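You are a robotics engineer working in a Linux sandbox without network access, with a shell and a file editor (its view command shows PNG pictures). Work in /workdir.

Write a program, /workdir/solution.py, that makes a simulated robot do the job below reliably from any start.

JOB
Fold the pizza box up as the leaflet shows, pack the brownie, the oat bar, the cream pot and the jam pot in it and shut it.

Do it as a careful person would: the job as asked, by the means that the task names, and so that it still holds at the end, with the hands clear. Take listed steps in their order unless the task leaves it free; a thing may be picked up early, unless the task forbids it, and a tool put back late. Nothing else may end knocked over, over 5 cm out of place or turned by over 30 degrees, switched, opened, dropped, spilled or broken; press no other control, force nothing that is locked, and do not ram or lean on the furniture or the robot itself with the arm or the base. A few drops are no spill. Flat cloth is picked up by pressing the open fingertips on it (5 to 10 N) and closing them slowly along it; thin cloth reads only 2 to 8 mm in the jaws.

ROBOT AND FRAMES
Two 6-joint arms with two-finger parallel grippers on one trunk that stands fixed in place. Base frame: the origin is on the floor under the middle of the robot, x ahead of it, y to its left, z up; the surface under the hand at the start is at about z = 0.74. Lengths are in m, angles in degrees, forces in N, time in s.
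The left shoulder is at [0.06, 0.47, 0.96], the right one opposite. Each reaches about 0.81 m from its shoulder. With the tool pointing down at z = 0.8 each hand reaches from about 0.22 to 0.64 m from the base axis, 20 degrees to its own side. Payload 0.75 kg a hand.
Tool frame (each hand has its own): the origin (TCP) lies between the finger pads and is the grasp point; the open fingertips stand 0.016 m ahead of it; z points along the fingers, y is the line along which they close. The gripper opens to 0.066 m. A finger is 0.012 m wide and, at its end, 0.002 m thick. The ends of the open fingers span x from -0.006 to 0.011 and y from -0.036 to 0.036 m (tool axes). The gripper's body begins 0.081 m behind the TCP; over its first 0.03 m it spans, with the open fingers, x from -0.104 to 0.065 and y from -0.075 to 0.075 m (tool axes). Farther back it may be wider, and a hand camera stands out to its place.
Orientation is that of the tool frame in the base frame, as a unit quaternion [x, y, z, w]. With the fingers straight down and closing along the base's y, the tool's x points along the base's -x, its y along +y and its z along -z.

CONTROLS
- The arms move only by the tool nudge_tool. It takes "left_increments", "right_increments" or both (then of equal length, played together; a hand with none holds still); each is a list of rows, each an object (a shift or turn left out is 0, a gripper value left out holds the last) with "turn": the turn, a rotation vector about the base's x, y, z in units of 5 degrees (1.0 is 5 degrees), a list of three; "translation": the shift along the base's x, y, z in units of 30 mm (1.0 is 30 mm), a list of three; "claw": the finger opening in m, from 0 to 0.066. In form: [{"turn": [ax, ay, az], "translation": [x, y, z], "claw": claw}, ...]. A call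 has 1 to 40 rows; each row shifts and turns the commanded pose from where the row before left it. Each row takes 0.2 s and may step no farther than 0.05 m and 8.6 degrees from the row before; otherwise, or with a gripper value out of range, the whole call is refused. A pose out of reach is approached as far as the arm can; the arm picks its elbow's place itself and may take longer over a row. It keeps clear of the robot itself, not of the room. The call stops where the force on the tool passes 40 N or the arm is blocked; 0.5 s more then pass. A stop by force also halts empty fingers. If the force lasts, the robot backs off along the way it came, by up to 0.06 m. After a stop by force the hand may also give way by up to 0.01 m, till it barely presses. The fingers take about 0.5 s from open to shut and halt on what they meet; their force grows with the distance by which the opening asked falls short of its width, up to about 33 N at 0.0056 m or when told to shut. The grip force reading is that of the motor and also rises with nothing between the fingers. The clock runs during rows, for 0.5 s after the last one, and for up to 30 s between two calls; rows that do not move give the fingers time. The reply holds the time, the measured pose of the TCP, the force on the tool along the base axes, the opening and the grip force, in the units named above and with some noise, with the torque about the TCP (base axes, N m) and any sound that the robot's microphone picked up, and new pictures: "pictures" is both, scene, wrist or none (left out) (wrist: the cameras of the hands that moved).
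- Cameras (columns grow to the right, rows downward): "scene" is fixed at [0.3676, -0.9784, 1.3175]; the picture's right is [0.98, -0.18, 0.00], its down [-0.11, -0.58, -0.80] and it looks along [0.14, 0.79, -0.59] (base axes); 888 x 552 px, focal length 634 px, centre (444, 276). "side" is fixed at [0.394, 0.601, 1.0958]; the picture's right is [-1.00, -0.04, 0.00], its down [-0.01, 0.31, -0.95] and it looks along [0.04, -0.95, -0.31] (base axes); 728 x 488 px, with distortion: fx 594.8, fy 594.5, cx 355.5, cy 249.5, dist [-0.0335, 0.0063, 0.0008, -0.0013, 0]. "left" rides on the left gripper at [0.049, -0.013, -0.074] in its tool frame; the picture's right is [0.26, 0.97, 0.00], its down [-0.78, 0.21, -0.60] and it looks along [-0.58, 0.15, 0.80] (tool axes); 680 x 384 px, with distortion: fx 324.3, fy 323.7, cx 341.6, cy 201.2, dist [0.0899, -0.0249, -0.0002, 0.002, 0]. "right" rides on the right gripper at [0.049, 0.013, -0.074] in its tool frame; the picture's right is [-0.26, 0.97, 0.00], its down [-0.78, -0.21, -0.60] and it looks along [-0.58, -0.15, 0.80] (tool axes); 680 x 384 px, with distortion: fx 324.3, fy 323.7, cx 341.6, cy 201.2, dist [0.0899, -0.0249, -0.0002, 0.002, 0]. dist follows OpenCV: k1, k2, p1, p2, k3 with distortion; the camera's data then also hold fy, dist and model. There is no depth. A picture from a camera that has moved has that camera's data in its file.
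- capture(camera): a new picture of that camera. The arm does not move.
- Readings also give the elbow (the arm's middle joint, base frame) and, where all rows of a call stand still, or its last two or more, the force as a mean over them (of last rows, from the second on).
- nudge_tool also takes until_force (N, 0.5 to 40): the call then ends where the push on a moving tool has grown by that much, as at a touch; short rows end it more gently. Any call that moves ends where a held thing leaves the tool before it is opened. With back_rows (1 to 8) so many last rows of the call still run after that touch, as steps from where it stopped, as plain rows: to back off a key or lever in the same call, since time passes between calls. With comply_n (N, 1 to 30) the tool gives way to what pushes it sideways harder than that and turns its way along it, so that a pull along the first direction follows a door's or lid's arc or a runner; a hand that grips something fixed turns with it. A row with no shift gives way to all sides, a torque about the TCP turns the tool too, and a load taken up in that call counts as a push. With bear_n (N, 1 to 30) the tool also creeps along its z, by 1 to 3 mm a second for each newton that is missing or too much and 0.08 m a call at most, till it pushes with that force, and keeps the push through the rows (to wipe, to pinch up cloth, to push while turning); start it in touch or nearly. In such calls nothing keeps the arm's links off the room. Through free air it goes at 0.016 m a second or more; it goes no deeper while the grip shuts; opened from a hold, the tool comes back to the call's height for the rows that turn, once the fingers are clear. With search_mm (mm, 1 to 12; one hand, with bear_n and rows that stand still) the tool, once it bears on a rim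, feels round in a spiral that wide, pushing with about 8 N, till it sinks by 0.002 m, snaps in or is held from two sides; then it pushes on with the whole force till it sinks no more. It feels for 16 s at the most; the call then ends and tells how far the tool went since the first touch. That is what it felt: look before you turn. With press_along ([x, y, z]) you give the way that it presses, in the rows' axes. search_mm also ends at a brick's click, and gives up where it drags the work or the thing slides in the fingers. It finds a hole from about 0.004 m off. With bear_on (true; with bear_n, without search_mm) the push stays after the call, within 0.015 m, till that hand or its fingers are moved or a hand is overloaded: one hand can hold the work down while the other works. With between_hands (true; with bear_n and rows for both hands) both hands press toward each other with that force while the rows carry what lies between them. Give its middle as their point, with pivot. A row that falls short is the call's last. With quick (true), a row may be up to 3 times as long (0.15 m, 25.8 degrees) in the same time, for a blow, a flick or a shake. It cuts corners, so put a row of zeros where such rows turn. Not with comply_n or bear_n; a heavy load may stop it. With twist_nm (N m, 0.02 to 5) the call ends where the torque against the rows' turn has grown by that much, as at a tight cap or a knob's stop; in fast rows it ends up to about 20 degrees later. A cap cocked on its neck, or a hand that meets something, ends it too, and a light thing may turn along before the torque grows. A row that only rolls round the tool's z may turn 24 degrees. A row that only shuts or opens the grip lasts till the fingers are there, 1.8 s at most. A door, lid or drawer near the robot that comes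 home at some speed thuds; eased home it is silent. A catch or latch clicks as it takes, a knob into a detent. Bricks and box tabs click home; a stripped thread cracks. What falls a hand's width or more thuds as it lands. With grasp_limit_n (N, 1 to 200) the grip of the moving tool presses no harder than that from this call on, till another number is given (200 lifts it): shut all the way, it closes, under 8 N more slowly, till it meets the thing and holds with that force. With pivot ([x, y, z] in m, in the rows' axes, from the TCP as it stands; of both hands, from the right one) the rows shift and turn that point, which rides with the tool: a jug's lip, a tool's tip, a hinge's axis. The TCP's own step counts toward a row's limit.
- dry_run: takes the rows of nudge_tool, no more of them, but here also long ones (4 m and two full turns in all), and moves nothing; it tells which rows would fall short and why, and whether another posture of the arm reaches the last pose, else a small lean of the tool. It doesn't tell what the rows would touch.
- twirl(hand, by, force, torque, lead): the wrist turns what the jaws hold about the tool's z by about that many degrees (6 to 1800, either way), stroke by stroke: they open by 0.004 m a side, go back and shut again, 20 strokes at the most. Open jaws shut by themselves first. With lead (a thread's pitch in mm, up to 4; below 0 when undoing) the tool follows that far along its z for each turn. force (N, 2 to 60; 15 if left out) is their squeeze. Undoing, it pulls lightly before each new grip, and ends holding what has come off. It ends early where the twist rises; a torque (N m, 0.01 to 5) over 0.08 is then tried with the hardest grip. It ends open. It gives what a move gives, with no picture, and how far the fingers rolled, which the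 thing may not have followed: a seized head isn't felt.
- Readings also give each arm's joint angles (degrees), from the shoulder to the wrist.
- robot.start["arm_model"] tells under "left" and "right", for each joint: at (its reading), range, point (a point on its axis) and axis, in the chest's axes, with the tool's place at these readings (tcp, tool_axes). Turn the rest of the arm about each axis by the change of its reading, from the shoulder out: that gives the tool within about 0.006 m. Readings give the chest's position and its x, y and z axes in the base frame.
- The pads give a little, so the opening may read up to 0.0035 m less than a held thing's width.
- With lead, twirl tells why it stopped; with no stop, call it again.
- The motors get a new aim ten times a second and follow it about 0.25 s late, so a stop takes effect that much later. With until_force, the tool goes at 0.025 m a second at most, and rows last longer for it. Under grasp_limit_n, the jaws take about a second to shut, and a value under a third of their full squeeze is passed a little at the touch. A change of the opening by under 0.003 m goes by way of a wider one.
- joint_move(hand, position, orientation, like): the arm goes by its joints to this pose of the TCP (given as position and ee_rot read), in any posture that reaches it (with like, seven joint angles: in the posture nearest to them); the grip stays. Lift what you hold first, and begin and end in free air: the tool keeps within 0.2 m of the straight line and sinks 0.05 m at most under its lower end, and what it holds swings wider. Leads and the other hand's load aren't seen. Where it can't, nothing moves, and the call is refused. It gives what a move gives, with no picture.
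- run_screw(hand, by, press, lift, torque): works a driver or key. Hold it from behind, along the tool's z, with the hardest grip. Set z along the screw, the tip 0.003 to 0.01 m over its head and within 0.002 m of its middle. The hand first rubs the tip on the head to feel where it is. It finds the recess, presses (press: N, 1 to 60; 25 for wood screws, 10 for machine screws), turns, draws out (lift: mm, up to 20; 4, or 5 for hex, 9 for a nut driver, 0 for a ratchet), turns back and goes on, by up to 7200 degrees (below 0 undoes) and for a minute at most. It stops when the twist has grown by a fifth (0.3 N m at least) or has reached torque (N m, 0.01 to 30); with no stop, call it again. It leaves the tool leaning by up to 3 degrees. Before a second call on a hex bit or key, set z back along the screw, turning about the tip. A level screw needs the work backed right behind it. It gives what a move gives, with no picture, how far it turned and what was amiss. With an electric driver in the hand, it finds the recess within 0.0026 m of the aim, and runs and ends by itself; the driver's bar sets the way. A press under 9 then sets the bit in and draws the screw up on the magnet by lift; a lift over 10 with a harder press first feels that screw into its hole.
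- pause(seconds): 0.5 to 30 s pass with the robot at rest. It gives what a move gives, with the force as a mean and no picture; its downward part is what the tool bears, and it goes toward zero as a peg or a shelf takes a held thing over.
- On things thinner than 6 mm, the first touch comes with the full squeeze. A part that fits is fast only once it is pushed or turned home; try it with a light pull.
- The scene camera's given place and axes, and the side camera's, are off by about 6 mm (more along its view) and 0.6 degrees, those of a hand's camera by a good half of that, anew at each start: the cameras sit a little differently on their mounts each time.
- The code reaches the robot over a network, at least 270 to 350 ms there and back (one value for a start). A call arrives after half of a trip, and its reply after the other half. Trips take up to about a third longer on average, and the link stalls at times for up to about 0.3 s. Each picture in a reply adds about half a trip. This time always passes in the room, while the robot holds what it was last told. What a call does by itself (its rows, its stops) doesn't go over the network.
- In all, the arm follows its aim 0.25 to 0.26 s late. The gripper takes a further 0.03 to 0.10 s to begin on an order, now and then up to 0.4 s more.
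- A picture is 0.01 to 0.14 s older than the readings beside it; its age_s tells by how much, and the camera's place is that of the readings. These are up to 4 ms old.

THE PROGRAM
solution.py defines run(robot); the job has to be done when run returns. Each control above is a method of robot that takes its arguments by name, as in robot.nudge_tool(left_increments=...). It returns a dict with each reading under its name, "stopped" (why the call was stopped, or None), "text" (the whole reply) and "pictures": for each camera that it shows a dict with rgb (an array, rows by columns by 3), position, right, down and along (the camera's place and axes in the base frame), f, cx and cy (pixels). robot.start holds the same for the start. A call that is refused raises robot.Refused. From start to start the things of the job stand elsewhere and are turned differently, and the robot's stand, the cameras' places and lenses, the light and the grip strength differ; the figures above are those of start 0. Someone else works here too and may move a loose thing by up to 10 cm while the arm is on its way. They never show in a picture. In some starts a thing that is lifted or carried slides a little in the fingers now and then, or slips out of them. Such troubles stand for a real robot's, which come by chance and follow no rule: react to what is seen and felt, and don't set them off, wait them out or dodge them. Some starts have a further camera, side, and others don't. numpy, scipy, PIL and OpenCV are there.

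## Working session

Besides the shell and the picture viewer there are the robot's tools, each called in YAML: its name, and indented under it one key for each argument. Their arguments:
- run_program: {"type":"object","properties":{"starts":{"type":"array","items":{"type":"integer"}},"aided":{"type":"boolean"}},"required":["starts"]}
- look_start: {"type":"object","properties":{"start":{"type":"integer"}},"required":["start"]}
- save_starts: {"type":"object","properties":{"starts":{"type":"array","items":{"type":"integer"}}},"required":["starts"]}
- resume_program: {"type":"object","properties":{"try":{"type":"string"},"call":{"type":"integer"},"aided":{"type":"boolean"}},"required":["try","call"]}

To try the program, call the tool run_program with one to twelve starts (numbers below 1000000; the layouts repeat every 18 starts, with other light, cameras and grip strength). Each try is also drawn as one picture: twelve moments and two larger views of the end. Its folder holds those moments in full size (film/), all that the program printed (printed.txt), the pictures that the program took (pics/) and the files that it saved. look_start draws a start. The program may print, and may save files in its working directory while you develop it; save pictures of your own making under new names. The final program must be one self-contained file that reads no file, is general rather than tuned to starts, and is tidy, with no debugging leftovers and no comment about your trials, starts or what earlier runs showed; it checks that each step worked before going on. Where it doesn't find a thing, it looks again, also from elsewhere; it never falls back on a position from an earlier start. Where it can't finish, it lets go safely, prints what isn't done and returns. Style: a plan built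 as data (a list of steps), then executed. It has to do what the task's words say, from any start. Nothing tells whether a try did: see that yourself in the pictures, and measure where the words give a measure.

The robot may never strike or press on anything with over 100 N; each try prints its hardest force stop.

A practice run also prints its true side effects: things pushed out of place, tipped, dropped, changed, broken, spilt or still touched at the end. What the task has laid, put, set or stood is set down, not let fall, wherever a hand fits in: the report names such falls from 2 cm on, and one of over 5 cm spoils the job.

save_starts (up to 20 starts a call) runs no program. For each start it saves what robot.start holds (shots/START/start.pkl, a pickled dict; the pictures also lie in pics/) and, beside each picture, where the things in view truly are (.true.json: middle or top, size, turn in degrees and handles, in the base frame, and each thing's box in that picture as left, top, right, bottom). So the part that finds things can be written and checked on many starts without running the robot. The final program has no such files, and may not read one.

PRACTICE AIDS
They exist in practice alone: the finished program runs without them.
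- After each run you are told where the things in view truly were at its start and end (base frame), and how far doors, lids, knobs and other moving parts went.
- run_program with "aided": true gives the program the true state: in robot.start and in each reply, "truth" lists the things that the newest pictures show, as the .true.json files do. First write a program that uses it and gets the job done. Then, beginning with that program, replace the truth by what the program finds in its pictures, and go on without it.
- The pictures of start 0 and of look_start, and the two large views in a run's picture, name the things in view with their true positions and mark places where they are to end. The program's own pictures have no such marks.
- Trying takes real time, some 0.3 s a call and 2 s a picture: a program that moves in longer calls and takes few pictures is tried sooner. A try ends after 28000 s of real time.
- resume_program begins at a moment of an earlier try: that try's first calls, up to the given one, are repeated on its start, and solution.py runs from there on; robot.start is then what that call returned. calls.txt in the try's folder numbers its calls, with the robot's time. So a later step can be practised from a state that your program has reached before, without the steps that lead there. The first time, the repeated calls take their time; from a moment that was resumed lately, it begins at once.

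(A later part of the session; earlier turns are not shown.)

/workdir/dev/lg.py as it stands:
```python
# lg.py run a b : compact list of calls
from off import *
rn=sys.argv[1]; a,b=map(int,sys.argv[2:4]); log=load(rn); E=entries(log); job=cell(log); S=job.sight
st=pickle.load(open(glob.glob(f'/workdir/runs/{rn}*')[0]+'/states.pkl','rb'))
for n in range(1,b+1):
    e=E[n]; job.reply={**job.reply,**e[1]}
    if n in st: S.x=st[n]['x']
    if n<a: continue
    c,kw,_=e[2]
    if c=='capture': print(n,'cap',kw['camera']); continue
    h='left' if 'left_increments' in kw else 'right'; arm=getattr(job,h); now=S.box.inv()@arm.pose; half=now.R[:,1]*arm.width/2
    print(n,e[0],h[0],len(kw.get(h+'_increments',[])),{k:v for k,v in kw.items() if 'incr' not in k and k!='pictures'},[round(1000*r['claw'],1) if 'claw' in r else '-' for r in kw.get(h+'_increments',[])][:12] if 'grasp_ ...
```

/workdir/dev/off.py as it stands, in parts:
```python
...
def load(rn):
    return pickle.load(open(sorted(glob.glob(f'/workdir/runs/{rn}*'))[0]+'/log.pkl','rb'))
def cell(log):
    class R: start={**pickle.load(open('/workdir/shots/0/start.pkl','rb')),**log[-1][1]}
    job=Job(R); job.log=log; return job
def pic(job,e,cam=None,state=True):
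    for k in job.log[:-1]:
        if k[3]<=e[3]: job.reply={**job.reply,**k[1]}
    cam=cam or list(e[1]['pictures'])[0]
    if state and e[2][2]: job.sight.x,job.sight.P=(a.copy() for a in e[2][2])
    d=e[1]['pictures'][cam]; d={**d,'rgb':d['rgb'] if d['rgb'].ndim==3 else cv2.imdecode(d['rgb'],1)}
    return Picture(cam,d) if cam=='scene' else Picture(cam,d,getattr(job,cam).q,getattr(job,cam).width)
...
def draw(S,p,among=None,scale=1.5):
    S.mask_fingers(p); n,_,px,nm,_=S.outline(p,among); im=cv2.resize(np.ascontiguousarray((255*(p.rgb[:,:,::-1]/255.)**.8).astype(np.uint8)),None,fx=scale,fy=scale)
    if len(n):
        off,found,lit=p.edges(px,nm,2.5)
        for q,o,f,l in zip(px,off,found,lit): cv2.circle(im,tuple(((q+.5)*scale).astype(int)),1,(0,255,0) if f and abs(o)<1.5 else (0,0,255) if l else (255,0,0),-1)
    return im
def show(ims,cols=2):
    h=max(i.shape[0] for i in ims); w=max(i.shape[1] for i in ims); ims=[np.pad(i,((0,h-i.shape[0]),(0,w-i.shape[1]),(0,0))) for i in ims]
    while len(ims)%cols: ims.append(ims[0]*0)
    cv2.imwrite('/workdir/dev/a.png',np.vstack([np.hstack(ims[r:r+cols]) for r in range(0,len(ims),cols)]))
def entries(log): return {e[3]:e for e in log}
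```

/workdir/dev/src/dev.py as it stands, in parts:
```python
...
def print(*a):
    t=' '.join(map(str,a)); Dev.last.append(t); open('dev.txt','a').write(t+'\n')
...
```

```bash
cd /workdir/runs; grep -n -A70 "MARK .* fold FW" 101_start88/dev.log | cut -c1-250
```

```text
38:MARK 369 fold FW t=770
39-370 lock_ r in[-33.1 101.1] out[ 32.7 102.5] F=[-0. -0.  3.] slid=4 q4=1,53 w=65.8 g=0   FW=54 IW=1 LBE=89 LFE=79 LW=1 LS=78 RBE=87 RFE=81 RS=81 WT=59 box=[ 397. -280.  741.] 170.0 tilt=0
40-373 lock_ r in[-10.   30.6] out[19.2 24.7] F=[-1. -2.  3.] slid=3 q4=-20,30 w=29.8 g=0   FW=54 IW=1 LBE=89 LFE=79 LW=1 LS=78 RBE=87 RFE=81 RS=81 WT=59 box=[ 397. -280.  741.] 170.0 tilt=0
41-374 lock_ r in[ 4.2 26.8] out[ 6.1 26.4] F=[-0.  0.  4.] slid=2 q4=-20,29 w=1.9 g=26   FW=53 IW=1 LBE=89 LFE=79 LW=1 LS=78 RBE=87 RFE=79 RS=79 WT=59 box=[ 398. -281.  742.] 170.0 tilt=0
42-375 lock_ r in[-2.7 27. ] out[-0.3 27.3] F=[6. 5. 7.] slid=1 q4=7,43 w=2.4 g=26   FW=52 IW=1 LBE=89 LFE=78 LW=1 LS=78 RBE=87 RFE=88 RS=92 WT=59 box=[ 400. -280.  741.] 169.0 tilt=0
43-376 lock_ r in[-13.1  25.6] out[16.9 25.5] F=[-3. -5. -3.] slid=1 q4=-0,37 w=30.0 g=0   FW=52 IW=1 LBE=89 LFE=78 LW=1 LS=78 RBE=87 RFE=85 RS=87 WT=59 box=[ 400. -280.  741.] 169.0 tilt=0
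44-377 lock_ r in[-32.3  94. ] out[33.7 94.3] F=[ 1.  1. -5.] slid=1 q4=0,51 w=66.0 g=0   FW=52 IW=1 LBE=89 LFE=78 LW=1 LS=78 RBE=87 RFE=85 RS=87 WT=59 box=[ 400. -280.  741.] 169.0 tilt=0
45-  see 379 lock_  RS=85/87 RFE=78/85 box=[ 404. -279.  169.] e=[3.7 1.1] t=791
46-380 lock_ r in[-37.8  94.9] out[28.2 93.3] F=[-7. -4.  1.] slid=-3 q4=1,65 w=66.0 g=0   FW=52 IW=1 LBE=89 LFE=78 LW=1 LS=78 RBE=87 RFE=85 RS=87 WT=59 box=[ 400. -280.  741.] 169.0 tilt=0
47-  see 382 lock_  RFE=78/85 box=[ 403. -280.  168.] e=[3.4 0.3] t=796
48-383 lock_ r in[-8.  31.5] out[21.7 27.5] F=[2. 2. 4.] slid=-3 q4=5,65 w=30.0 g=0   FW=52 IW=1 LBE=89 LFE=78 LW=1 LS=78 RBE=87 RFE=85 RS=87 WT=59 box=[ 400. -280.  741.] 169.0 tilt=0
49-384 lock_ r in[ 4.7 28.6] out[ 6.9 28.3] F=[-4. -2.  9.] slid=-0 q4=5,65 w=2.2 g=26   FW=52 IW=1 LBE=89 LFE=79 LW=1 LS=80 RBE=87 RFE=85 RS=87 WT=59 box=[ 403. -280.  741.] 169.0 tilt=0
50-385 lock_ r in[-1.4 28.8] out[ 1. 29.] F=[9. 5. 1.] slid=-1 q4=-4,46 w=2.4 g=26   FW=52 IW=1 LBE=89 LFE=88 LW=1 LS=92 RBE=87 RFE=85 RS=87 WT=59 box=[ 402. -280.  741.] 169.0 tilt=0
51-386 lock_ r in[-14.3  27.8] out[15.7 27.3] F=[-8. -5.  1.] slid=-1 q4=1,56 w=30.0 g=0   FW=52 IW=1 LBE=89 LFE=83 LW=1 LS=84 RBE=87 RFE=85 RS=87 WT=59 box=[ 402. -281.  741.] 169.0 tilt=0
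52-387 lock_ r in[-32.1  91.8] out[33.9 91.1] F=[ 3.  3. -4.] slid=-1 q4=0,65 w=66.0 g=0   FW=52 IW=1 LBE=89 LFE=83 LW=1 LS=84 RBE=87 RFE=85 RS=87 WT=59 box=[ 402. -281.  741.] 169.0 tilt=0
53-  see 389 lock_  RFE=78/85 LS=85/84 LFE=75/83 box=[ 405. -281.  168.] e=[3.2 0.4] t=810
54-390 lock_ r in[ 30.  102.9] out[ 81.9 129. ] F=[ 7. -7. -2.] slid=-1 q4=28,44 w=58.1 g=0   FW=52 IW=1 LBE=89 LFE=83 LW=1 LS=84 RBE=87 RFE=85 RS=87 WT=59 box=[ 402. -281.  741.] 169.0 tilt=0
55-  see 392 lock_  RFE=78/85 LFE=75/83 box=[ 404. -282.  168.] e=[ 1.9 -0.7] t=817
56-393 lock_ r in[23.6 87.9] out[ 73.8 117.2] F=[ 2. -2.  3.] slid=0 q4=37,38 w=58.1 g=0   FW=52 IW=1 LBE=89 LFE=83 LW=1 LS=84 RBE=87 RFE=85 RS=87 WT=59 box=[ 402. -281.  741.] 169.0 tilt=0
57-394 lock_ r in[20.3 82.7] out[ 70.5 112. ] F=[ 2. -2.  3.] slid=0 q4=38,38 w=58.1 g=0   FW=52 IW=1 LBE=89 LFE=83 LW=1 LS=84 RBE=87 RFE=85 RS=87 WT=59 box=[ 402. -281.  741.] 169.0 tilt=0
58-395 lock_ r in[19.5 80.4] out[ 69.7 109.7] F=[-1.  1.  2.] slid=0 q4=38,38 w=58.1 g=0   FW=52 IW=1 LBE=89 LFE=83 LW=1 LS=84 RBE=87 RFE=85 RS=87 WT=59 box=[ 402. -281.  741.] 169.0 tilt=0
59-396 lock_ r in[ 3.3 68.1] out[53.4 96.9] F=[ 3. -6.  1.] slid=0 q4=40,37 w=57.8 g=0   FW=49 IW=2 LBE=89 LFE=82 LW=1 LS=84 RBE=87 RFE=84 RS=87 WT=80 box=[ 402. -281.  741.] 169.0 tilt=0
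60-397 lock_ r in[-7.2 63.7] out[42.9 92.5] F=[ 6. -7. -2.] slid=0 q4=42,36 w=57.8 g=0   FW=57 IW=2 LBE=89 LFE=83 LW=1 LS=83 RBE=87 RFE=85 RS=86 WT=84 box=[ 402. -281.  741.] 169.0 tilt=0
61-398 lock_ r in[-18.5  60.9] out[36.3 79.2] F=[-5.  6.  2.] slid=-2 q4=21,42 w=57.8 g=0   FW=66 IW=3 LBE=89 LFE=85 LW=1 LS=83 RBE=87 RFE=86 RS=86 WT=85 box=[ 401. -283.  741.] 169.0 tilt=0
62-399 lock_ r in[-27.7  54.1] out[29.8 59.5] F=[-6.  6.  4.] slid=-2 q4=5,51 w=57.8 g=0   FW=73 IW=5 LBE=89 LFE=94 LW=1 LS=84 RBE=87 RFE=88 RS=86 WT=88 box=[ 401. -283.  741.] 169.0 tilt=0
63-400 lock_ r in[-36.2  44.3] out[21.4 36.7] F=[-7.  5.  4.] slid=-2 q4=-5,63 w=58.1 g=0   FW=82 IW=6 LBE=89 LFE=103 LW=1 LS=90 RBE=87 RFE=98 RS=90 WT=94 box=[ 401. -283.  741.] 169.0 tilt=0
64-401 lock_ r in[-37.6  41.8] out[19.2 29.6] F=[-8.  5.  5.] slid=-2 q4=-8,67 w=58.1 g=0   FW=84 IW=6 LBE=89 LFE=105 LW=1 LS=92 RBE=87 RFE=99 RS=91 WT=96 box=[ 401. -283.  741.] 169.0 tilt=0
65-402 lock_ r in[-36.9  38.8] out[ 6.5 29.5] F=[ 9. -7.  1.] slid=3 q4=-8,67 w=44.4 g=0   FW=84 IW=11 LBE=89 LFE=89 LW=1 LS=91 RBE=87 RFE=97 RS=91 WT=95 box=[ 402. -278.  741.] 169.0 tilt=0
66-403 lock_ r in[-35.9  35.8] out[ 5.6 29.5] F=[ 9. -6.  7.] slid=3 q4=-6,62 w=42.0 g=6   FW=84 IW=18 LBE=89 LFE=89 LW=1 LS=91 RBE=87 RFE=95 RS=92 WT=93 box=[ 402. -278.  741.] 169.0 tilt=0
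67-404 lock_ r in[-34.4  24. ] out[ 2.8 20.6] F=[ 6. -3.  2.] slid=2 q4=-4,57 w=37.4 g=4   FW=88 IW=29 LBE=89 LFE=90 LW=1 LS=90 RBE=87 RFE=90 RS=91 WT=98 box=[ 401. -279.  741.] 169.0 tilt=0
68-405 lock_ r in[-29.5  13.5] out[ 2.7 13.5] F=[ 9. -7.  2.] slid=2 q4=1,51 w=32.2 g=4   FW=88 IW=46 LBE=89 LFE=90 LW=1 LS=90 RBE=87 RFE=90 RS=91 WT=98 box=[ 401. -279.  741.] 169.0 tilt=0
69-406 lock_ r in[-25.4   3.3] out[1.3 6.5] F=[ 7. -5.  1.] slid=-1 q4=7,42 w=26.9 g=4   FW=89 IW=59 LBE=89 LFE=90 LW=1 LS=90 RBE=87 RFE=90 RS=91 WT=98 box=[ 400. -282.  741.] 168.0 tilt=0
70-407 lock_ r in[-18.4   4.4] out[-9.4  5.6] F=[ 5. -4. -0.] slid=-10 q4=8,42 w=9.1 g=26   FW=90 IW=109 LBE=89 LFE=90 LW=1 LS=88 RBE=87 RFE=90 RS=89 WT=72 box=[ 399. -291.  742.] 168.0 tilt=0
71-408 lock_ r in[-23.1   2.3] out[-14.    2.2] F=[-4.  3. 14.] slid=-14 q4=0,49 w=9.1 g=6  heard: click, click FW=90 IW=100 LBE=89 LFE=90 LW=1 LS=89 RBE=87 RFE=90 RS=89 WT=81 box=[ 397. -295.  741.] 168.0 tilt=0
72-409 lock_ r in[-25.   4.] out[-7.2  3.9] F=[ 0.  0. -2.] slid=-15 q4=0,50 w=17.8 g=0   FW=89 IW=98 LBE=89 LFE=90 LW=1 LS=89 RBE=87 RFE=90 RS=89 WT=81 box=[ 397. -296.  741.] 168.0 tilt=0
73-410 lock_ r in[-29.8   4.1] out[-1.  4.] F=[ 0. -0.  0.] slid=-15 q4=1,49 w=28.8 g=0   FW=89 IW=98 LBE=89 LFE=90 LW=1 LS=89 RBE=87 RFE=90 RS=89 WT=81 box=[ 397. -296.  741.] 168.0 tilt=0
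74-411 lock_ r in[-28.   98.4] out[37.8 97.8] F=[-7.  5. -1.] slid=-15 q4=0,65 w=65.8 g=0   FW=89 IW=98 LBE=89 LFE=90 LW=1 LS=89 RBE=87 RFE=90 RS=89 WT=81 box=[ 397. -296.  741.] 168.0 tilt=0
75-  see 413 lock_  RS=84/89 LS=89/89 box=[ 399. -298.  167.] e=[ 2.3 -1.9] t=858
76-  share 414 lock_ 0.00 FW=89 IW=98 LBE=89 LFE=90 LW=1 LS=89 RBE=87 RFE=90 RS=89 WT=81 box=[ 397. -296.  741.] 168.0 tilt=0
77-MARK 414 lock_ t=858
78-  see 425 set_s  RS=86/88 box=[ 401. -351.  198.] e=[ 3.  -0.6] t=881
79-MARK 425 set_s t=881
80-  see 448 fold RW  RW=34/37 box=[ 400. -351.  198.] e=[ 2.2 -1.4] t=926
81-  see 462 fold RW  RW=94/97 box=[ 399. -352.  198.] e=[ 2.1 -1.7] t=960
82-MARK 462 fold RW t=960
83-  see 485 fold LW  LW=38/39 box=[ 397. -350.  197.] e=[ 1.3 -1.3] t=1000
84-  see 499 fold LW  LW=98/100 box=[ 396. -350.  197.] e=[ 2.  -0.9] t=1035
85-MARK 499 fold LW t=1035
86-  see 523 fold LF  LF=37/37 box=[ 395. -350.  197.] e=[ 3. -1.] t=1078
87-  see 537 fold LF  LF=78/73 box=[ 393. -350.  197.] e=[ 3.2 -2.6] t=1110
88-MARK 537 fold LF t=1110
89-  see 543 set_s RETRY  box=[ 392. -348.  197.] e=[ 2.2 -0.8] t=1125
90-  see 549 set_s RETRY  box=[ 392. -348.  197.] e=[ 2.2 -0.8] t=1139
91-  see 555 set_s RETRY  box=[ 392. -348.  197.] e=[ 1.8 -1.1] t=1152
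92-TROUBLE 555 set_s the box does not stay in its place
93-END FW=89 IW=97 LBE=89 LFE=90 LW=100 LS=89 LF=73 RBE=87 RFE=90 RW=96 RS=89 WT=82 box=[ 390. -347.  742.] -163.0 tilt=0
```

```bash
cd /workdir/dev; sed -n 108,347p src/m2_sight.py; cat bench2.py
```

```text
class Sight:
    """What the pictures tell, as one Kalman filter: the box's place and fold angles, and the errors of the
    arms' readings and of the cameras' mounts. Each picture's card edges are matched with a model of the blank."""

    def __init__(self, chains):
        self.chains, self.index, spread = chains, {}, []
        parts = [('box', [150, 150, 2, 30]), ('folds', [0.01] * len(NAMES)), ('scene', [8] * 3 + [0.7] * 3), ('shake', [0.3] * 3 + [0.08] * 3)]
        for hand in chains:
            parts += [(hand, [3, 3, 5, 0.3, 0.3, 0.3]), (hand + ' foot', [4, 4, 4]),
                      (hand + ' joints', [0.8, 1, 1, 2, 2, 3.5]), (hand + ' sag', [0.001, 0.05, 0.05, 0.3, 0.3, 0.001])]
        for name, sigmas in parts:
            self.index[name] = np.arange(len(spread), len(spread) + len(sigmas))
            spread += sigmas
        self.x, self.P = np.zeros(len(spread)), np.diag(np.square(spread))
        self.x[self.index['box']] = 430, -220, 740, 180
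        for hand in chains:
            self.x[self.index[hand + ' sag']] = 0, 0.08, 0, -0.25, -0.35, 0

    def __getitem__(self, name):
        return self.x[self.index[name]]

    def fold_index(self, name):
        return self.index['folds'][NAMES.index(name)]

    @property
    def box(self):
        return Pose(self['box'][:3], turn(Z, self['box'][3]))

    @property
    def angles(self):
        return dict(zip(NAMES, self['folds']))

    def bend(self, hand, q):
        """How far the true joint angles lie from their readings."""
        return self[hand + ' joints'] + self[hand + ' sag'] * self.chains[hand].weight(q)

    def hand(self, hand, q):
        """Where the fingertips truly are at these joint readings."""
        return self.chains[hand].forward(q + self.bend(hand, q))[0] + self[hand + ' foot']

    def doubt(self, shift=0.0, spin=0.0, folds=None):
        """Allow for the box having moved, and for creases having changed by about so much: {panel: (angle, spread)}."""
        i = self.index['box']
        self.P[i, i] += np.square([shift, shift, 0, spin])
        for name, (angle, spread) in (folds or {}).items():
            i = self.fold_index(name)
            self.P[i, :] = self.P[:, i] = 0
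            self.x[i], self.P[i, i] = angle, spread ** 2

    def mount(self, picture):
        """A hand camera's pose in the fingertips' frame."""
        given = self.chains[picture.camera].forward(picture.joints)[0].inv() @ picture.reported
        return given @ Pose(self[picture.camera][:3], turn(self[picture.camera][3:], 1))

    def eye(self, picture):
        if picture.joints is None:
            pose = picture.reported @ Pose(self['scene'][:3], turn(self['scene'][3:], 1))
        else:
            pose = self.hand(picture.camera, picture.joints) @ self.mount(picture)
        return pose @ Pose(self['shake'][:3], turn(self['shake'][3:], 1))

    def mask_fingers(self, picture):
        if picture.joints is not None:
            for s in (1, -1):
                pixels = picture.project(self.mount(picture).inv()((FINGER_HULL + (picture.opening - OPEN) / 2 * Y) * [1, s, 1]))
                cv2.fillConvexPoly(picture.clear, cv2.convexHull(pixels.astype(np.int32)), 0)

    def outline(self, picture, among=None):
        """The model's white-to-dark edges in a picture: their numbers, places in the box frame, pixels, normals and brightness."""
        poses, eye = folded(self.angles), self.box.inv() @ self.eye(picture)
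        n = np.arange(len(EDGE_PANEL)) if among is None else np.flatnonzero(among[EDGE_PANEL])
        R, p = (np.array([getattr(poses[name], part) for name in NAMES])[EDGE_PANEL[n]] for part in 'Rp')
        points = np.einsum('nij,nj->ni', R, EDGE_POINT[n]) + p
        local = eye.inv()(points)
        pixels = picture.project(local)
        run = picture.project(eye.inv()(points + np.einsum('nij,nj->ni', R, EDGE_ALONG[n]))) - pixels
        keep = picture.shows(pixels) & (local[:, 2] > 20) & (np.linalg.norm(run, axis=1) > 0.25 * picture.focal[0] / local[:, 2])
        n, points, pixels, normals = n[keep], points[keep], pixels[keep], unit(run[keep])[:, ::-1] * [1, -1]
        probes = pixels[:, None] + vec(-1.7, -0.5, 0.5, 1.7)[:, None] * normals[:, None]
        bright, depth = (a.reshape(-1, 4) for a in cast(poses, eye.p, picture.rays(probes.reshape(-1, 2)) @ eye.R.T))
        white = bright > 0
        own = np.abs(depth[:, 1:3].min(1) - np.linalg.norm(points - eye.p, axis=1)) < 5
        keep = own & (white[:, 0] == white[:, 1]) & (white[:, 1] != white[:, 2]) & (white[:, 2] == white[:, 3])
        return n[keep], points[keep], pixels[keep], (normals * np.where(white[:, :1], 1, -1))[keep], bright[keep].max(1)

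    def slopes(self, picture, n, points):
        """How the pixels of these model points move with each entry of the state."""
        box, eye, poses = self.box, self.eye(picture), folded(self.angles)
        world, degree = box(points), np.radians(1)
        moves = np.zeros((len(points), len(self.x), 3))
        i = self.index['box']
        moves[:, i[:3]] = np.eye(3)
        moves[:, i[3]] = degree * np.cross(Z, world - box.p)
        for k, name in enumerate(NAMES[1:], 1):
            hinge = box @ poses[name]
            moves[:, self.fold_index(name)] = degree * OWNERS[EDGE_PANEL[n], k, None] * np.cross(hinge.R @ PANELS[name].axis, world - hinge(PANELS[name].crease))
        if picture.joints is not None:
            hand = picture.camera
            _, axes, joints = self.chains[hand].forward(picture.joints + self.bend(hand, picture.joints))
            moves[:, self.index[hand + ' foot']] = -np.eye(3)
            moves[:, self.index[hand + ' joints']] = -degree * np.cross(axes, world[:, None] - joints)
            moves[:, self.index[hand + ' sag']] = moves[:, self.index[hand + ' joints']] * self.chains[hand].weight(picture.joints)[:, None]
        return self.lens_slopes(picture, eye.inv()(world), moves @ eye.R, (picture.camera, 'shake'))

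    def lens_slopes(self, picture, local, moves, mounts):
        for name in mounts:
            moves[:, self.index[name][:3]] = -np.eye(3)
            moves[:, self.index[name][3:]] = -np.radians(1) * np.cross(np.eye(3), local[:, None])
        lens = np.stack([picture.project(local + 0.5 * d) - picture.project(local - 0.5 * d) for d in np.eye(3)], 1)
        return moves @ lens

    def correct(self, prior, slopes, offsets, weights):
        """One step of the iterated update; returns the covariance that goes with it."""
        info = np.linalg.inv(self.P) + slopes.T @ (weights[:, None] * slopes)
        self.x = prior + np.linalg.solve(info, slopes.T @ (weights * (offsets + slopes @ (self.x - prior))))
        return np.linalg.inv(info)

    def see_fingers(self, picture):
        """Place a hand's camera on its hand by where it shows the open fingertips."""
        prior, level = self.x.copy(), cv2.GaussianBlur(np.float32(picture.rgb.max(2)), (0, 0), 0.7)
        for reach in (20, 12, 6, 3, 2):
            back = self.mount(picture).inv()
            pixels = picture.project(back(FINGER_POINT))
            normals = unit(picture.project(back(FINGER_POINT + FINGER_ALONG)) - pixels)[:, ::-1] * [1, -1]
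            normals *= np.sign(((picture.project(back(FINGER_POINT + FINGER_DARK)) - pixels) * normals).sum(1))[:, None]
            offsets, found, _ = picture.edges(pixels, normals, reach, level)
            slopes = self.lens_slopes(picture, back(FINGER_POINT), np.zeros((len(pixels), len(self.x), 3)), (picture.camera,))
            after = self.correct(prior, np.einsum('ndk,nk->nd', slopes, normals), offsets, 0.3 * found / (1 + (3 * offsets / reach) ** 2))
        if found.mean() < 0.75 or np.median(np.abs(offsets)) > 0.8:
            self.x = prior
            return False
        self.P = after
        return True

    def search(self, pictures, prior, among):
        """Move the state to where the model's edges lie best on the pictures', within what is in doubt."""
        root, views = np.linalg.cholesky(self.P), []
        for picture in pictures:
            self.mask_fingers(picture)
            n, points, pixels, normals, bright = self.outline(picture, among)
            if len(n) >= 12:
                some = sample(bright, min(len(n), 160))
                views.append((picture, pixels[some], normals[some], np.einsum('ndk,de->nke', self.slopes(picture, n[some], points[some]), root)))
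        if not views:
            return
        slopes = np.concatenate([view[3] for view in views])
        _, strength, modes = np.linalg.svd(slopes.reshape(-1, len(root)) / np.sqrt(len(slopes)), full_matrices=False)
        modes, strength = modes[strength > 1], strength[strength > 1]
        if not len(modes):
            return
        here, random = modes @ np.linalg.solve(root, self.x - prior), np.random.default_rng(len(slopes))
        best = np.zeros((1, len(modes)))
        for spread in np.geomspace(1.3 * strength[0], 1, 7):
            trials = best[random.integers(len(best), size=900)] + random.normal(size=(900, len(modes))) * np.minimum(1, spread / strength)
            trials = np.vstack([best, trials])
            gaps = [picture.gap(pixels + np.einsum('nke,te->tnk', rates @ modes.T, trials), normals, 3 + 0.6 * spread) for picture, pixels, normals, rates in views]
            best = trials[np.argsort(np.hstack(gaps).mean(1) + 0.004 * ((trials + here) ** 2).sum(1))[:20]]
        self.x = self.x + root @ modes.T @ best[0]

    def update(self, picture, among=None, least=0.5, others=()):
        """Take in a picture, with the help of others of the same moment. False, with nothing changed, if the model does not fit it."""
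        i = self.index['shake']
        self.P[i, :] = self.P[:, i] = 0
        self.x[i], self.P[i, i] = 0, np.square([0.3] * 3 + [0.08] * 3)
        prior, self.shown = self.x.copy(), 0
        self.search([picture, *others], prior, among)
        for reach in (8, 5, 3, 2.5, 2.5):
            n, points, pixels, normals, bright = self.outline(picture, among)
            if len(n) < 12:
                self.x = prior
                return False
            offsets, found, lit = picture.edges(pixels, normals, reach)
            slopes = np.einsum('ndk,nk->nd', self.slopes(picture, n, points), normals)
            after = self.correct(prior, slopes, offsets, 0.2 * found / (1 + (3 * offsets / reach) ** 2))
        near = found & (np.abs(offsets) < 1.5)
        self.shown = bright @ lit
        bare = bright @ picture.wood[picture.at(pixels - 3 * normals)]
        self.match = bright @ near / max(self.shown, 1), near.sum(), bare / max(self.shown, 1)
        if bright @ near < max(12, least * self.shown) or bare > 0.12 * self.shown + 3:
            self.x = prior
            return False
        self.P = after
        return True

    def find_box(self, picture, span, spin, among=None):
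        """Look for the box, folded as it is, anywhere within span and spin of where it was thought to be."""
        self.mask_fingers(picture)
        _, points, pixels, normals, bright = self.outline(picture, among)
        if len(points) < 12:
            return False
        some = sample(bright, 100)
        back, origin, places = self.eye(picture).inv(), self['box'], []
        shifts = np.mgrid[-span:span + 1:10, -span:span + 1:10, 0:1].reshape(3, -1).T + origin[:3]
        for change in np.arange(-spin, spin + 1, 3):
            trial = picture.project(back(shifts[:, None] + points[some] @ turn(Z, origin[3] + change).T))
            cost = picture.gap(trial, normals[some] @ turn(Z, change)[:2, :2], 12).mean(1)
            places.append((cost.min(), *shifts[cost.argmin()], origin[3] + change))
        x, P, i = self.x, self.P, self.index['box'][[0, 1, 3]]
        for _, *place in sorted(places)[:4]:
            self.x, self.P = x.copy(), P.copy()
            self.x[self.index['box']] = place
            self.P[i, :] = self.P[:, i] = 0
            self.P[i, i] = np.square([12, 12, 3])
            if self.update(picture, among):
                return True
        self.x, self.P = x, P
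        return False

    def scan(self, pictures, name, low, high, among):
        """Try a crease at all angles in a range; keep the one that the pictures bear out best, in doubt the one expected."""
        i, angles = self.fold_index(name), np.arange(low, high + 1, 2.0)
        scores = -0.06 * np.abs(angles - self.x[i])
        for k, self.x[i] in enumerate(angles):
            for picture in pictures:
                _, _, pixels, normals, _ = self.outline(picture, among)
                weight, most = (0.5, 3) if picture.joints is None else (1, 7)
                scores[k] += weight * picture.lit(pixels) @ (0.6 - picture.gap(pixels, normals, most))
        self.doubt(folds={name: (angles[np.argmax(scores)], 2.5)})

    @staticmethod
    def moved(ranges):
        """For each panel, which of these creases move it."""
        return OWNERS[:, [name in ranges for name in NAMES]]

    def observe(self, pictures, ranges, shift):
        """Take in pictures after the box may have slid by about shift, and creases may have moved within ranges.
        False if the first shows enough of the box's place and does not fit, or if the box has gone much farther."""
        names, moved = [name for name in NAMES if name in ranges], self.moved(ranges)
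        self.doubt(shift, shift / 4, {name: (np.clip(self.angles[name], *ranges[name]), 0.01) for name in names})
        before = self.x.copy(), self.P.copy()
        found = [(self.update(picture, ~moved.any(1), 0.38 if names else 0.45, pictures[k + 1:]), self.shown > 60) for k, picture in enumerate(pictures)]
        gone = np.linalg.norm((self.x - before[0])[self.index['box'][:2]])
        if not any(fits for fits, _ in found) or found[0] == (False, True) or gone > 3 * shift + 4:
            self.x, self.P = before
            return False
        for k, name in enumerate(names):
            self.scan(pictures, name, *ranges[name], moved[:, k] & ~moved[:, k + 1:].any(1))
        return not names or any([self.update(picture, least=0.45) for picture in pictures])


# bench2.py patchfile every run...  : redo logged looks from a shifted prior
from off import *
from multiprocessing import Pool
import off; exec(open(sys.argv[1]).read(),vars(off)); EVERY=int(sys.argv[2])
SH={'right side':'RS','left side':'LS','right front ear':'RFE','left front ear':'LFE','right back ear':'RBE','left back ear':'LBE','front wall':'FW','wall top':'WT','inner wall':'IW','back wall':'BW','right lid wing':'RW','left lid wing':'LW','lid flap':'LF'}
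LONG={v:k for k,v in SH.items()}
def one(rn):
    log=load(rn); E=entries(log); job=cell(log); S=job.sight; res=[]
    st=pickle.load(open(glob.glob(f'/workdir/runs/{rn}*')[0]+'/states.pkl','rb'))
    ns=[n for n in sorted(st) if n>12 and E[n][2][0]=='capture' and 'pizza box' in st[n]['th'] and 'pack' not in E[n][0][:0]]
    es={n:st[n]['x'][:2]-1000*np.array(st[n]['th']['pizza box']['centre'][:2]) for n in ns}; med=np.median(list(es.values()),0)
    for j,n in enumerate(ns):
        th={k[10:]:v['now'] for k,v in st[n]['th'].items() if 'now' in v}; S.x,S.P=st[n]['x'].copy(),st[n]['P'].copy()
        tagn=E[n][0]
        if j%EVERY and not tagn.startswith('set_s'): continue
        two=E[n-1][2][0]=='capture' and E[n-1][2][1]['camera']!=E[n][2][1]['camera']
        if not two and S.angles['back wall']<15 or any(abs(S.angles[k]-th.get(k,S.angles[k]))>14 for k in NAMES): continue
        if np.linalg.norm(es[n]-med)>6: S.x[:2]-=es[n]-med
        ps=[pic(job,E[m],state=False) for m in ((n-1,n) if two else (n,))]
        if any(p.camera=='left' or p.joints is not None and p.opening<50 for p in ps): continue
        ref=S.x.copy(); rnd=np.random.default_rng(n); S.x[[0,1,3]]+=rnd.normal(size=3)*[9,9,2]
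        ranges={}
        if tagn.startswith('fold'): k=LONG[tagn.split()[1]]; ranges={k:(max(-2,S.angles[k]-40),S.angles[k]+16)} if S.angles[k]>12 else {}
        if tagn.startswith('set_s'): k='right side'; ranges={k:S.angles[k]+vec(-8,8)} if S.angles[k]>60 else {}
        ok=S.observe(ps,ranges,12); d=(S.x-ref)[[0,1,3]]
        res.append((rn[-7:],n,tagn,ok,d,{SH[k]:(round(S.angles[k]),th.get(k)) for k in ranges},S.match[0]))
    return res
if __name__=='__main__':
    t=time.time()
    with Pool(2) as P: R=sum(P.map(one,sys.argv[3:],1),[])
    G=[r for r in R if r[3]]; errs=[abs(a-b) for r in G for a,b in r[5].values() if b is not None]
    for r in R:
        if not r[3] or np.abs(r[4]).max()>4 or any(b is not None and abs(a-b)>7 for a,b in r[5].values()): print(*r[:6])
    print(len(R),'rejected',len(R)-len(G),'wrong place',sum(np.abs(r[4]).max()>4 for r in G),'median shift %.2f'%np.median([np.linalg.norm(r[4][:2]) for r in G]),'angle err %.2f'%np.mean(errs),'>7:',sum(e>7 for e in errs),'match %.2f'%np.mean([r[6] for r in G]),'t=%.0f'%(time.time()-t))
```

```bash
cd /workdir/dev; cat > t50.py <<'E'
from off import *
log=load('101_start88'); job=cell(log); E=entries(log); ims=[]
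for n in range(536,550):
    e=E[n]
    print(n,e[2][0],list(e[1].get('pictures',{})))
for n in (539,540,542,543):
    p=pic(job,E[n]); ims.append(draw(job.sight,p,scale=1 if p.camera=='right' else .77))
show(ims)
E
python3 t50.py
```

```text
536 capture ['scene']
537 capture ['right']
538 nudge_tool []
539 capture ['scene']
540 capture ['right']
541 nudge_tool []
542 capture ['scene']
543 capture ['right']
544 nudge_tool []
545 capture ['scene']
546 capture ['right']
547 nudge_tool []
548 capture ['scene']
549 capture ['right']
```

View /workdir/dev/a.png

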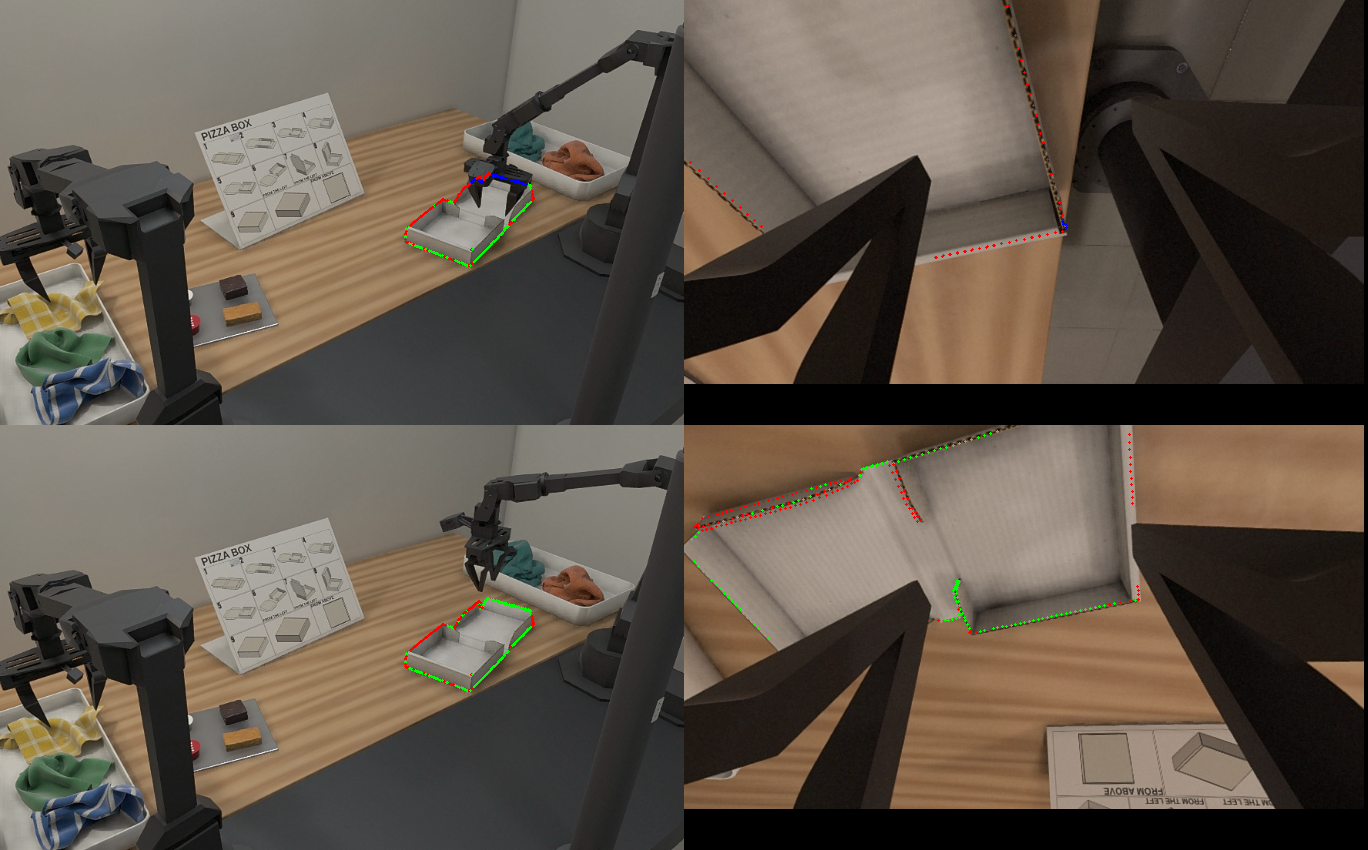

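```bash
cd /workdir/runs; grep -A24 "MARK .* let_g" 101_start91/dev.log | cut -c1-190; echo; grep -A40 DROPPED 101_start85/dev.log | cut -c1-200; cd ../dev; python3 lg.py 101_start92 694 701 | cut -c1-200
```

```text
MARK 601 let_g t=1287
  spot 604 pack brownie l brownie 260 1.02 [591.  86. 746.] e=[ 4. -6.] eyaw=1 z=757 tilt=0 inbox=[-219. -266.]
  spot 604 pack brownie l oat bar 260 0.92 [515.  34. 746.] e=[ 3. -3.] eyaw=3 z=755 tilt=0 inbox=[-138. -223.]
  spot 604 pack brownie l jam pot 260 1.24 [454. 119. 746.] e=[ 5. -4.] eyaw=-8 z=755 tilt=0 inbox=[ -87. -315.]
  spot 604 pack brownie l cream pot 260 0.48 [526. 174. 746.] e=[ 6. -5.] eyaw=-8 z=755 tilt=0 inbox=[-165. -361.]
  spot 606 pack brownie l brownie 100 0.86 [594.  84. 746.] e=[ 7. -8.] eyaw=-3 z=757 tilt=0 inbox=[-222. -264.]
  spot 611 pack brownie l brownie 50 0.85 [595.  86. 746.] e=[ 8. -6.] eyaw=-1 z=757 tilt=0 inbox=[-223. -266.]
  carry 611 left brownie tilt 20 room 30 t=1308
  spot 628 pack brownie l brownie 100 0.64 [319. -50. 741.] e=[2.9 0.1] eyaw=-0 z=752 tilt=0 inbox=[  66. -162.]
  spot 633 pack brownie r brownie 100 0.78 [319. -57. 741.] e=[ 2.9 -6.9] eyaw=-0 z=752 tilt=0 inbox=[  67. -154.]
  spot 636 pack brownie r brownie 50 0.56 [380. -12. 741.] e=[ 3.9 -6.9] eyaw=-0 z=752 tilt=0 inbox=[   1. -192.]
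  spot 643 pack brownie r brownie 100 0.69 [374. -11. 746.] e=[-2.1 -5.9] eyaw=0 z=752 tilt=0 inbox=[   7. -194.]
  spot 643 pack brownie r brownie 100 0.59 [379. -15. 746.] e=[ 2.9 -9.9] eyaw=2 z=752 tilt=0 inbox=[   2. -189.]
  spot 643 pack brownie r brownie 100 0.70 [383. -18. 746.] e=[  6.9 -12.9] eyaw=0 z=752 tilt=0 inbox=[  -1. -186.]
  make_out 0.49 [-0.63, 0.11, 0.77]
  FLAT False 643 brownie (array([377.5, -11.8, 769.1]), 40) (array([376.,  -5., 752.]), 0, -150.0)
  carry 646 left brownie tilt 0 room 57 t=1380
651 pack brownie l p=[   3.5 -192.1   34. ] d=[  0.2   0.3 -47.6] dr=[-0.4 -0.2 -0.3] F=[ 4. -8.  1.] w=35.4 g=0 stopped in row 3 (left hand): the held thing left the tool; the commanded pos
  NOTCARRIED 656 True
  spot 662 pack brownie l brownie 100 0.78 [381.  -3. 746.] e=[5.4 2.2] eyaw=-1 z=752 tilt=0 inbox=[  -2. -201.]
  spot 662 pack brownie l brownie 100 0.77 [375.  -5. 746.] e=[-0.6  0.2] eyaw=-1 z=752 tilt=0 inbox=[   5. -200.]
  spot 662 pack brownie l brownie 100 0.79 [375. -10. 746.] e=[-0.6 -4.8] eyaw=1 z=752 tilt=0 inbox=[   5. -195.]
  make_out 0.56 [-0.68, 0.17, 0.71]
  FLAT False 662 brownie (array([379.5,  -5.9, 771.2]), 45) (array([376.,  -5., 752.]), 0, -147.0)
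  carry 666 left brownie tilt 0 room 69 t=1425

DROPPED 808 [ 54.3 -87.3  83. ]
  NOTCARRIED 810 True
  spot 816 pack cream pot r cream pot 100 0.01 [ 369. -171.  746.] 
  spot 816 pack cream pot r cream pot 100 0.38 [ 340. -149.  746.] e=[ 2.9 -4.3] eyaw=-1 z=774 tilt=60 inbox=[ 59. -66.]
  spot 816 pack cream pot r cream pot 100 0.54 [ 333. -147.  746.] e=[-4.1 -2.3] eyaw=-1 z=774 tilt=60 inbox=[ 65. -68.]
  spot 818 pack cream pot r cream pot 260 0.37 [ 341. -150.  746.] e=[ 3.9 -5.3] eyaw=-1 z=774 tilt=60 inbox=[ 58. -65.]
  spot 821 pack cream pot l cream pot 260 0.08 [385. 484. 746.] 
  spot 823 pack cream pot l cream pot 260 0.01 [582.  31. 746.] 
  spot 825 pack cream pot l cream pot 260 0.01 [581.  31. 746.] 
  spot 827 pack cream pot l cream pot 260 0.01 [586.  26. 746.] 
  spot 830 pack cream pot r cream pot 260 0.22 [ 341. -150.  746.] e=[ 4. -5.] eyaw=-1 z=774 tilt=60 inbox=[ 58. -65.]
  spot 832 pack cream pot r cream pot 260 0.56 [ 339. -147.  746.] e=[ 1.7 -2. ] eyaw=-1 z=774 tilt=60 inbox=[ 60. -68.]
  FLAT True 832 cream pot (array([ 338.7, -147. ,  756.1]), 0) (array([ 337., -145.,  774.]), 60, 1.0)
MARK 832 pack cream pot t=1704
  see 834 check  WT=90/95 IW=89/84 RW=90/94 box=[ 406. -208.  186.] e=[-1.4 -5.1] t=1708
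  spot 835 check r brownie 100 0.80 [ 434. -245.  744.] e=[-5.3 -4. ] eyaw=2 z=755 tilt=0 inbox=[-24.  40.]
  see 837 check  WT=90/95 IW=89/84 RW=90/94 box=[ 405. -208.  187.] e=[-1.6 -4.6] t=1711
  spot 838 check r oat bar 100 0.70 [ 431. -168.  744.] e=[-3.3 -4.6] eyaw=0 z=753 tilt=0 inbox=[-30. -37.]
  see 840 check  WT=90/95 IW=89/84 RW=90/94 box=[ 405. -208.  187.] e=[-1.8 -4.9] t=1714
  spot 841 check r jam pot 100 0.56 [ 371. -172.  744.] e=[-2.2 -4. ] eyaw=-8 z=753 tilt=0 inbox=[ 30. -40.]
  see 843 check  WT=90/95 IW=89/84 box=[ 405. -208.  187.] e=[-1.7 -4.8] t=1716
  spot 844 check r cream pot 100 0.33 [ 338. -150.  746.] e=[ 0.7 -5. ] eyaw=-1 z=774 tilt=60 inbox=[ 61. -65.]
  spot 850 check r cream pot 100 0.01 [ 370. -172.  746.] 
  spot 850 check r cream pot 100 0.42 [ 341. -148.  746.] e=[ 3.7 -3. ] eyaw=-1 z=774 tilt=60 inbox=[ 57. -67.]
  spot 850 check r cream pot 100 0.54 [ 333. -147.  746.] e=[-4.3 -2. ] eyaw=-1 z=774 tilt=60 inbox=[ 65. -69.]
  spot 852 check r cream pot 260 0.42 [ 341. -148.  746.] e=[ 3.7 -3. ] eyaw=-1 z=774 tilt=60 inbox=[ 57. -67.]
  spot 855 check l cream pot 260 0.06 [382. 489. 746.] 
  spot 857 check l cream pot 260 0.00 [579.  27. 746.] 
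  spot 859 check l cream pot 260 0.01 [575.  27. 746.] 
  spot 861 check l cream pot 260 0.01 [588.  27. 746.] 
  spot 864 check r cream pot 260 0.20 [ 340. -151.  746.] 
  spot 866 check r cream pot 260 0.57 [ 338. -147.  746.] e=[ 1.3 -1.8] eyaw=-1 z=774 tilt=60 inbox=[ 60. -68.]
  FLAT True 866 cream pot (array([ 338.3, -146.8,  756.1]), 0) (array([ 337., -145.,  774.]), 60, 1.0)
MARK 866 check t=1756
896 shut_ l p=[ 11.7 -73.2  55.2] d=[ 1.7  1.3 -2.3] dr=[-0.  -0.2 -0.1] F=[ 2. -3.  0.] w=27.8 g=0 stopped in row 2 (left hand): the held thing left the tool; the commanded pose i  
  share 902 shut_ 1.00 BW=42 FW=89 IW=84 LBE=86 LFE=90 LW=91 LS=90 lid=86 LF=90 RBE=86 RFE=90 RW=94 RS=90 WT=95 box=[ 406. -202.  741.] -174.0 tilt=0
911 shut_ r p=[ -3.7 -30.9  59.3] d=[-3.7 -2.6 12.5] dr=[-0.7  0.5 -1. ] F=[-1.  1.  4.] w=45.3 g=1 stopped in row 2 (right hand): the force on the tool passed its limit at 40 N (t  
914 shut_ r p=[ -5.3 -31.6  59.3] d=[-5.3 -3.3 12.6] dr=[-0.9  1.  -1.1] F=[3. 2. 3.] w=46.2 g=1 stopped in row 2 (right hand): the force on the tool passed its limit at 41 N (t  
  spot 917 shut_ r brownie 30 0.00 [ 424. -247.  744.] 
  spot 917 shut_ r oat bar 30 0.00 [ 389. -210.  744.] 
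  spot 917 shut_ r jam pot 30 0.00 [ 368. -201.  744.] 
694 pack oat bar r 2 {}  [   6.7 -139.7   86.4] [  69.2 -120.1   86.8] w=65.5 g=0 [6. 8. 0.]  
695 pack oat bar r 8 {}  [   8.3 -139.7   25.7] [  70.7 -119.7   25.7] w=65.5 g=0 [-2. -2.  3.]  
696 pack oat bar r 2 {}  [   8.5 -140.1   25.2] [  70.9 -120.1   25.3] w=65.5 g=0 [6. 6. 2.]  
697 pack oat bar r 2 {}  [   7.3 -138.4   25.6] [  69.8 -118.6   25.7] w=65.5 g=0 [ 5.  5. -1.]  
698 pack oat bar r 7 {'grasp_limit_n': 4} [0.0, '-', '-', '-', '-', '-', '-'] [  36.2 -129.2   26.4] [  36.2 -129.2   26.4] w=0.0 g=0 [ 3.  3. -1.]  
699 pack oat bar r 5 {'grasp_limit_n': 200} [49.0, '-', '-', '-', '-'] [  12.7 -136.3   26.6] [  59.2 -121.8   26.4] w=48.7 g=0 [ 1. -1. -0.]  
700 pack oat bar r 6 {}  [   5.  -138.9   95.9] [  67.9 -119.4   96.6] w=65.8 g=0 [ 2.  1. -5.]  
701 pack oat bar r 23 {}  [ 100.4 -157.7  251. ] [  65.1 -213.   246.7] w=65.8 g=0 [3. 3. 0.]  
```

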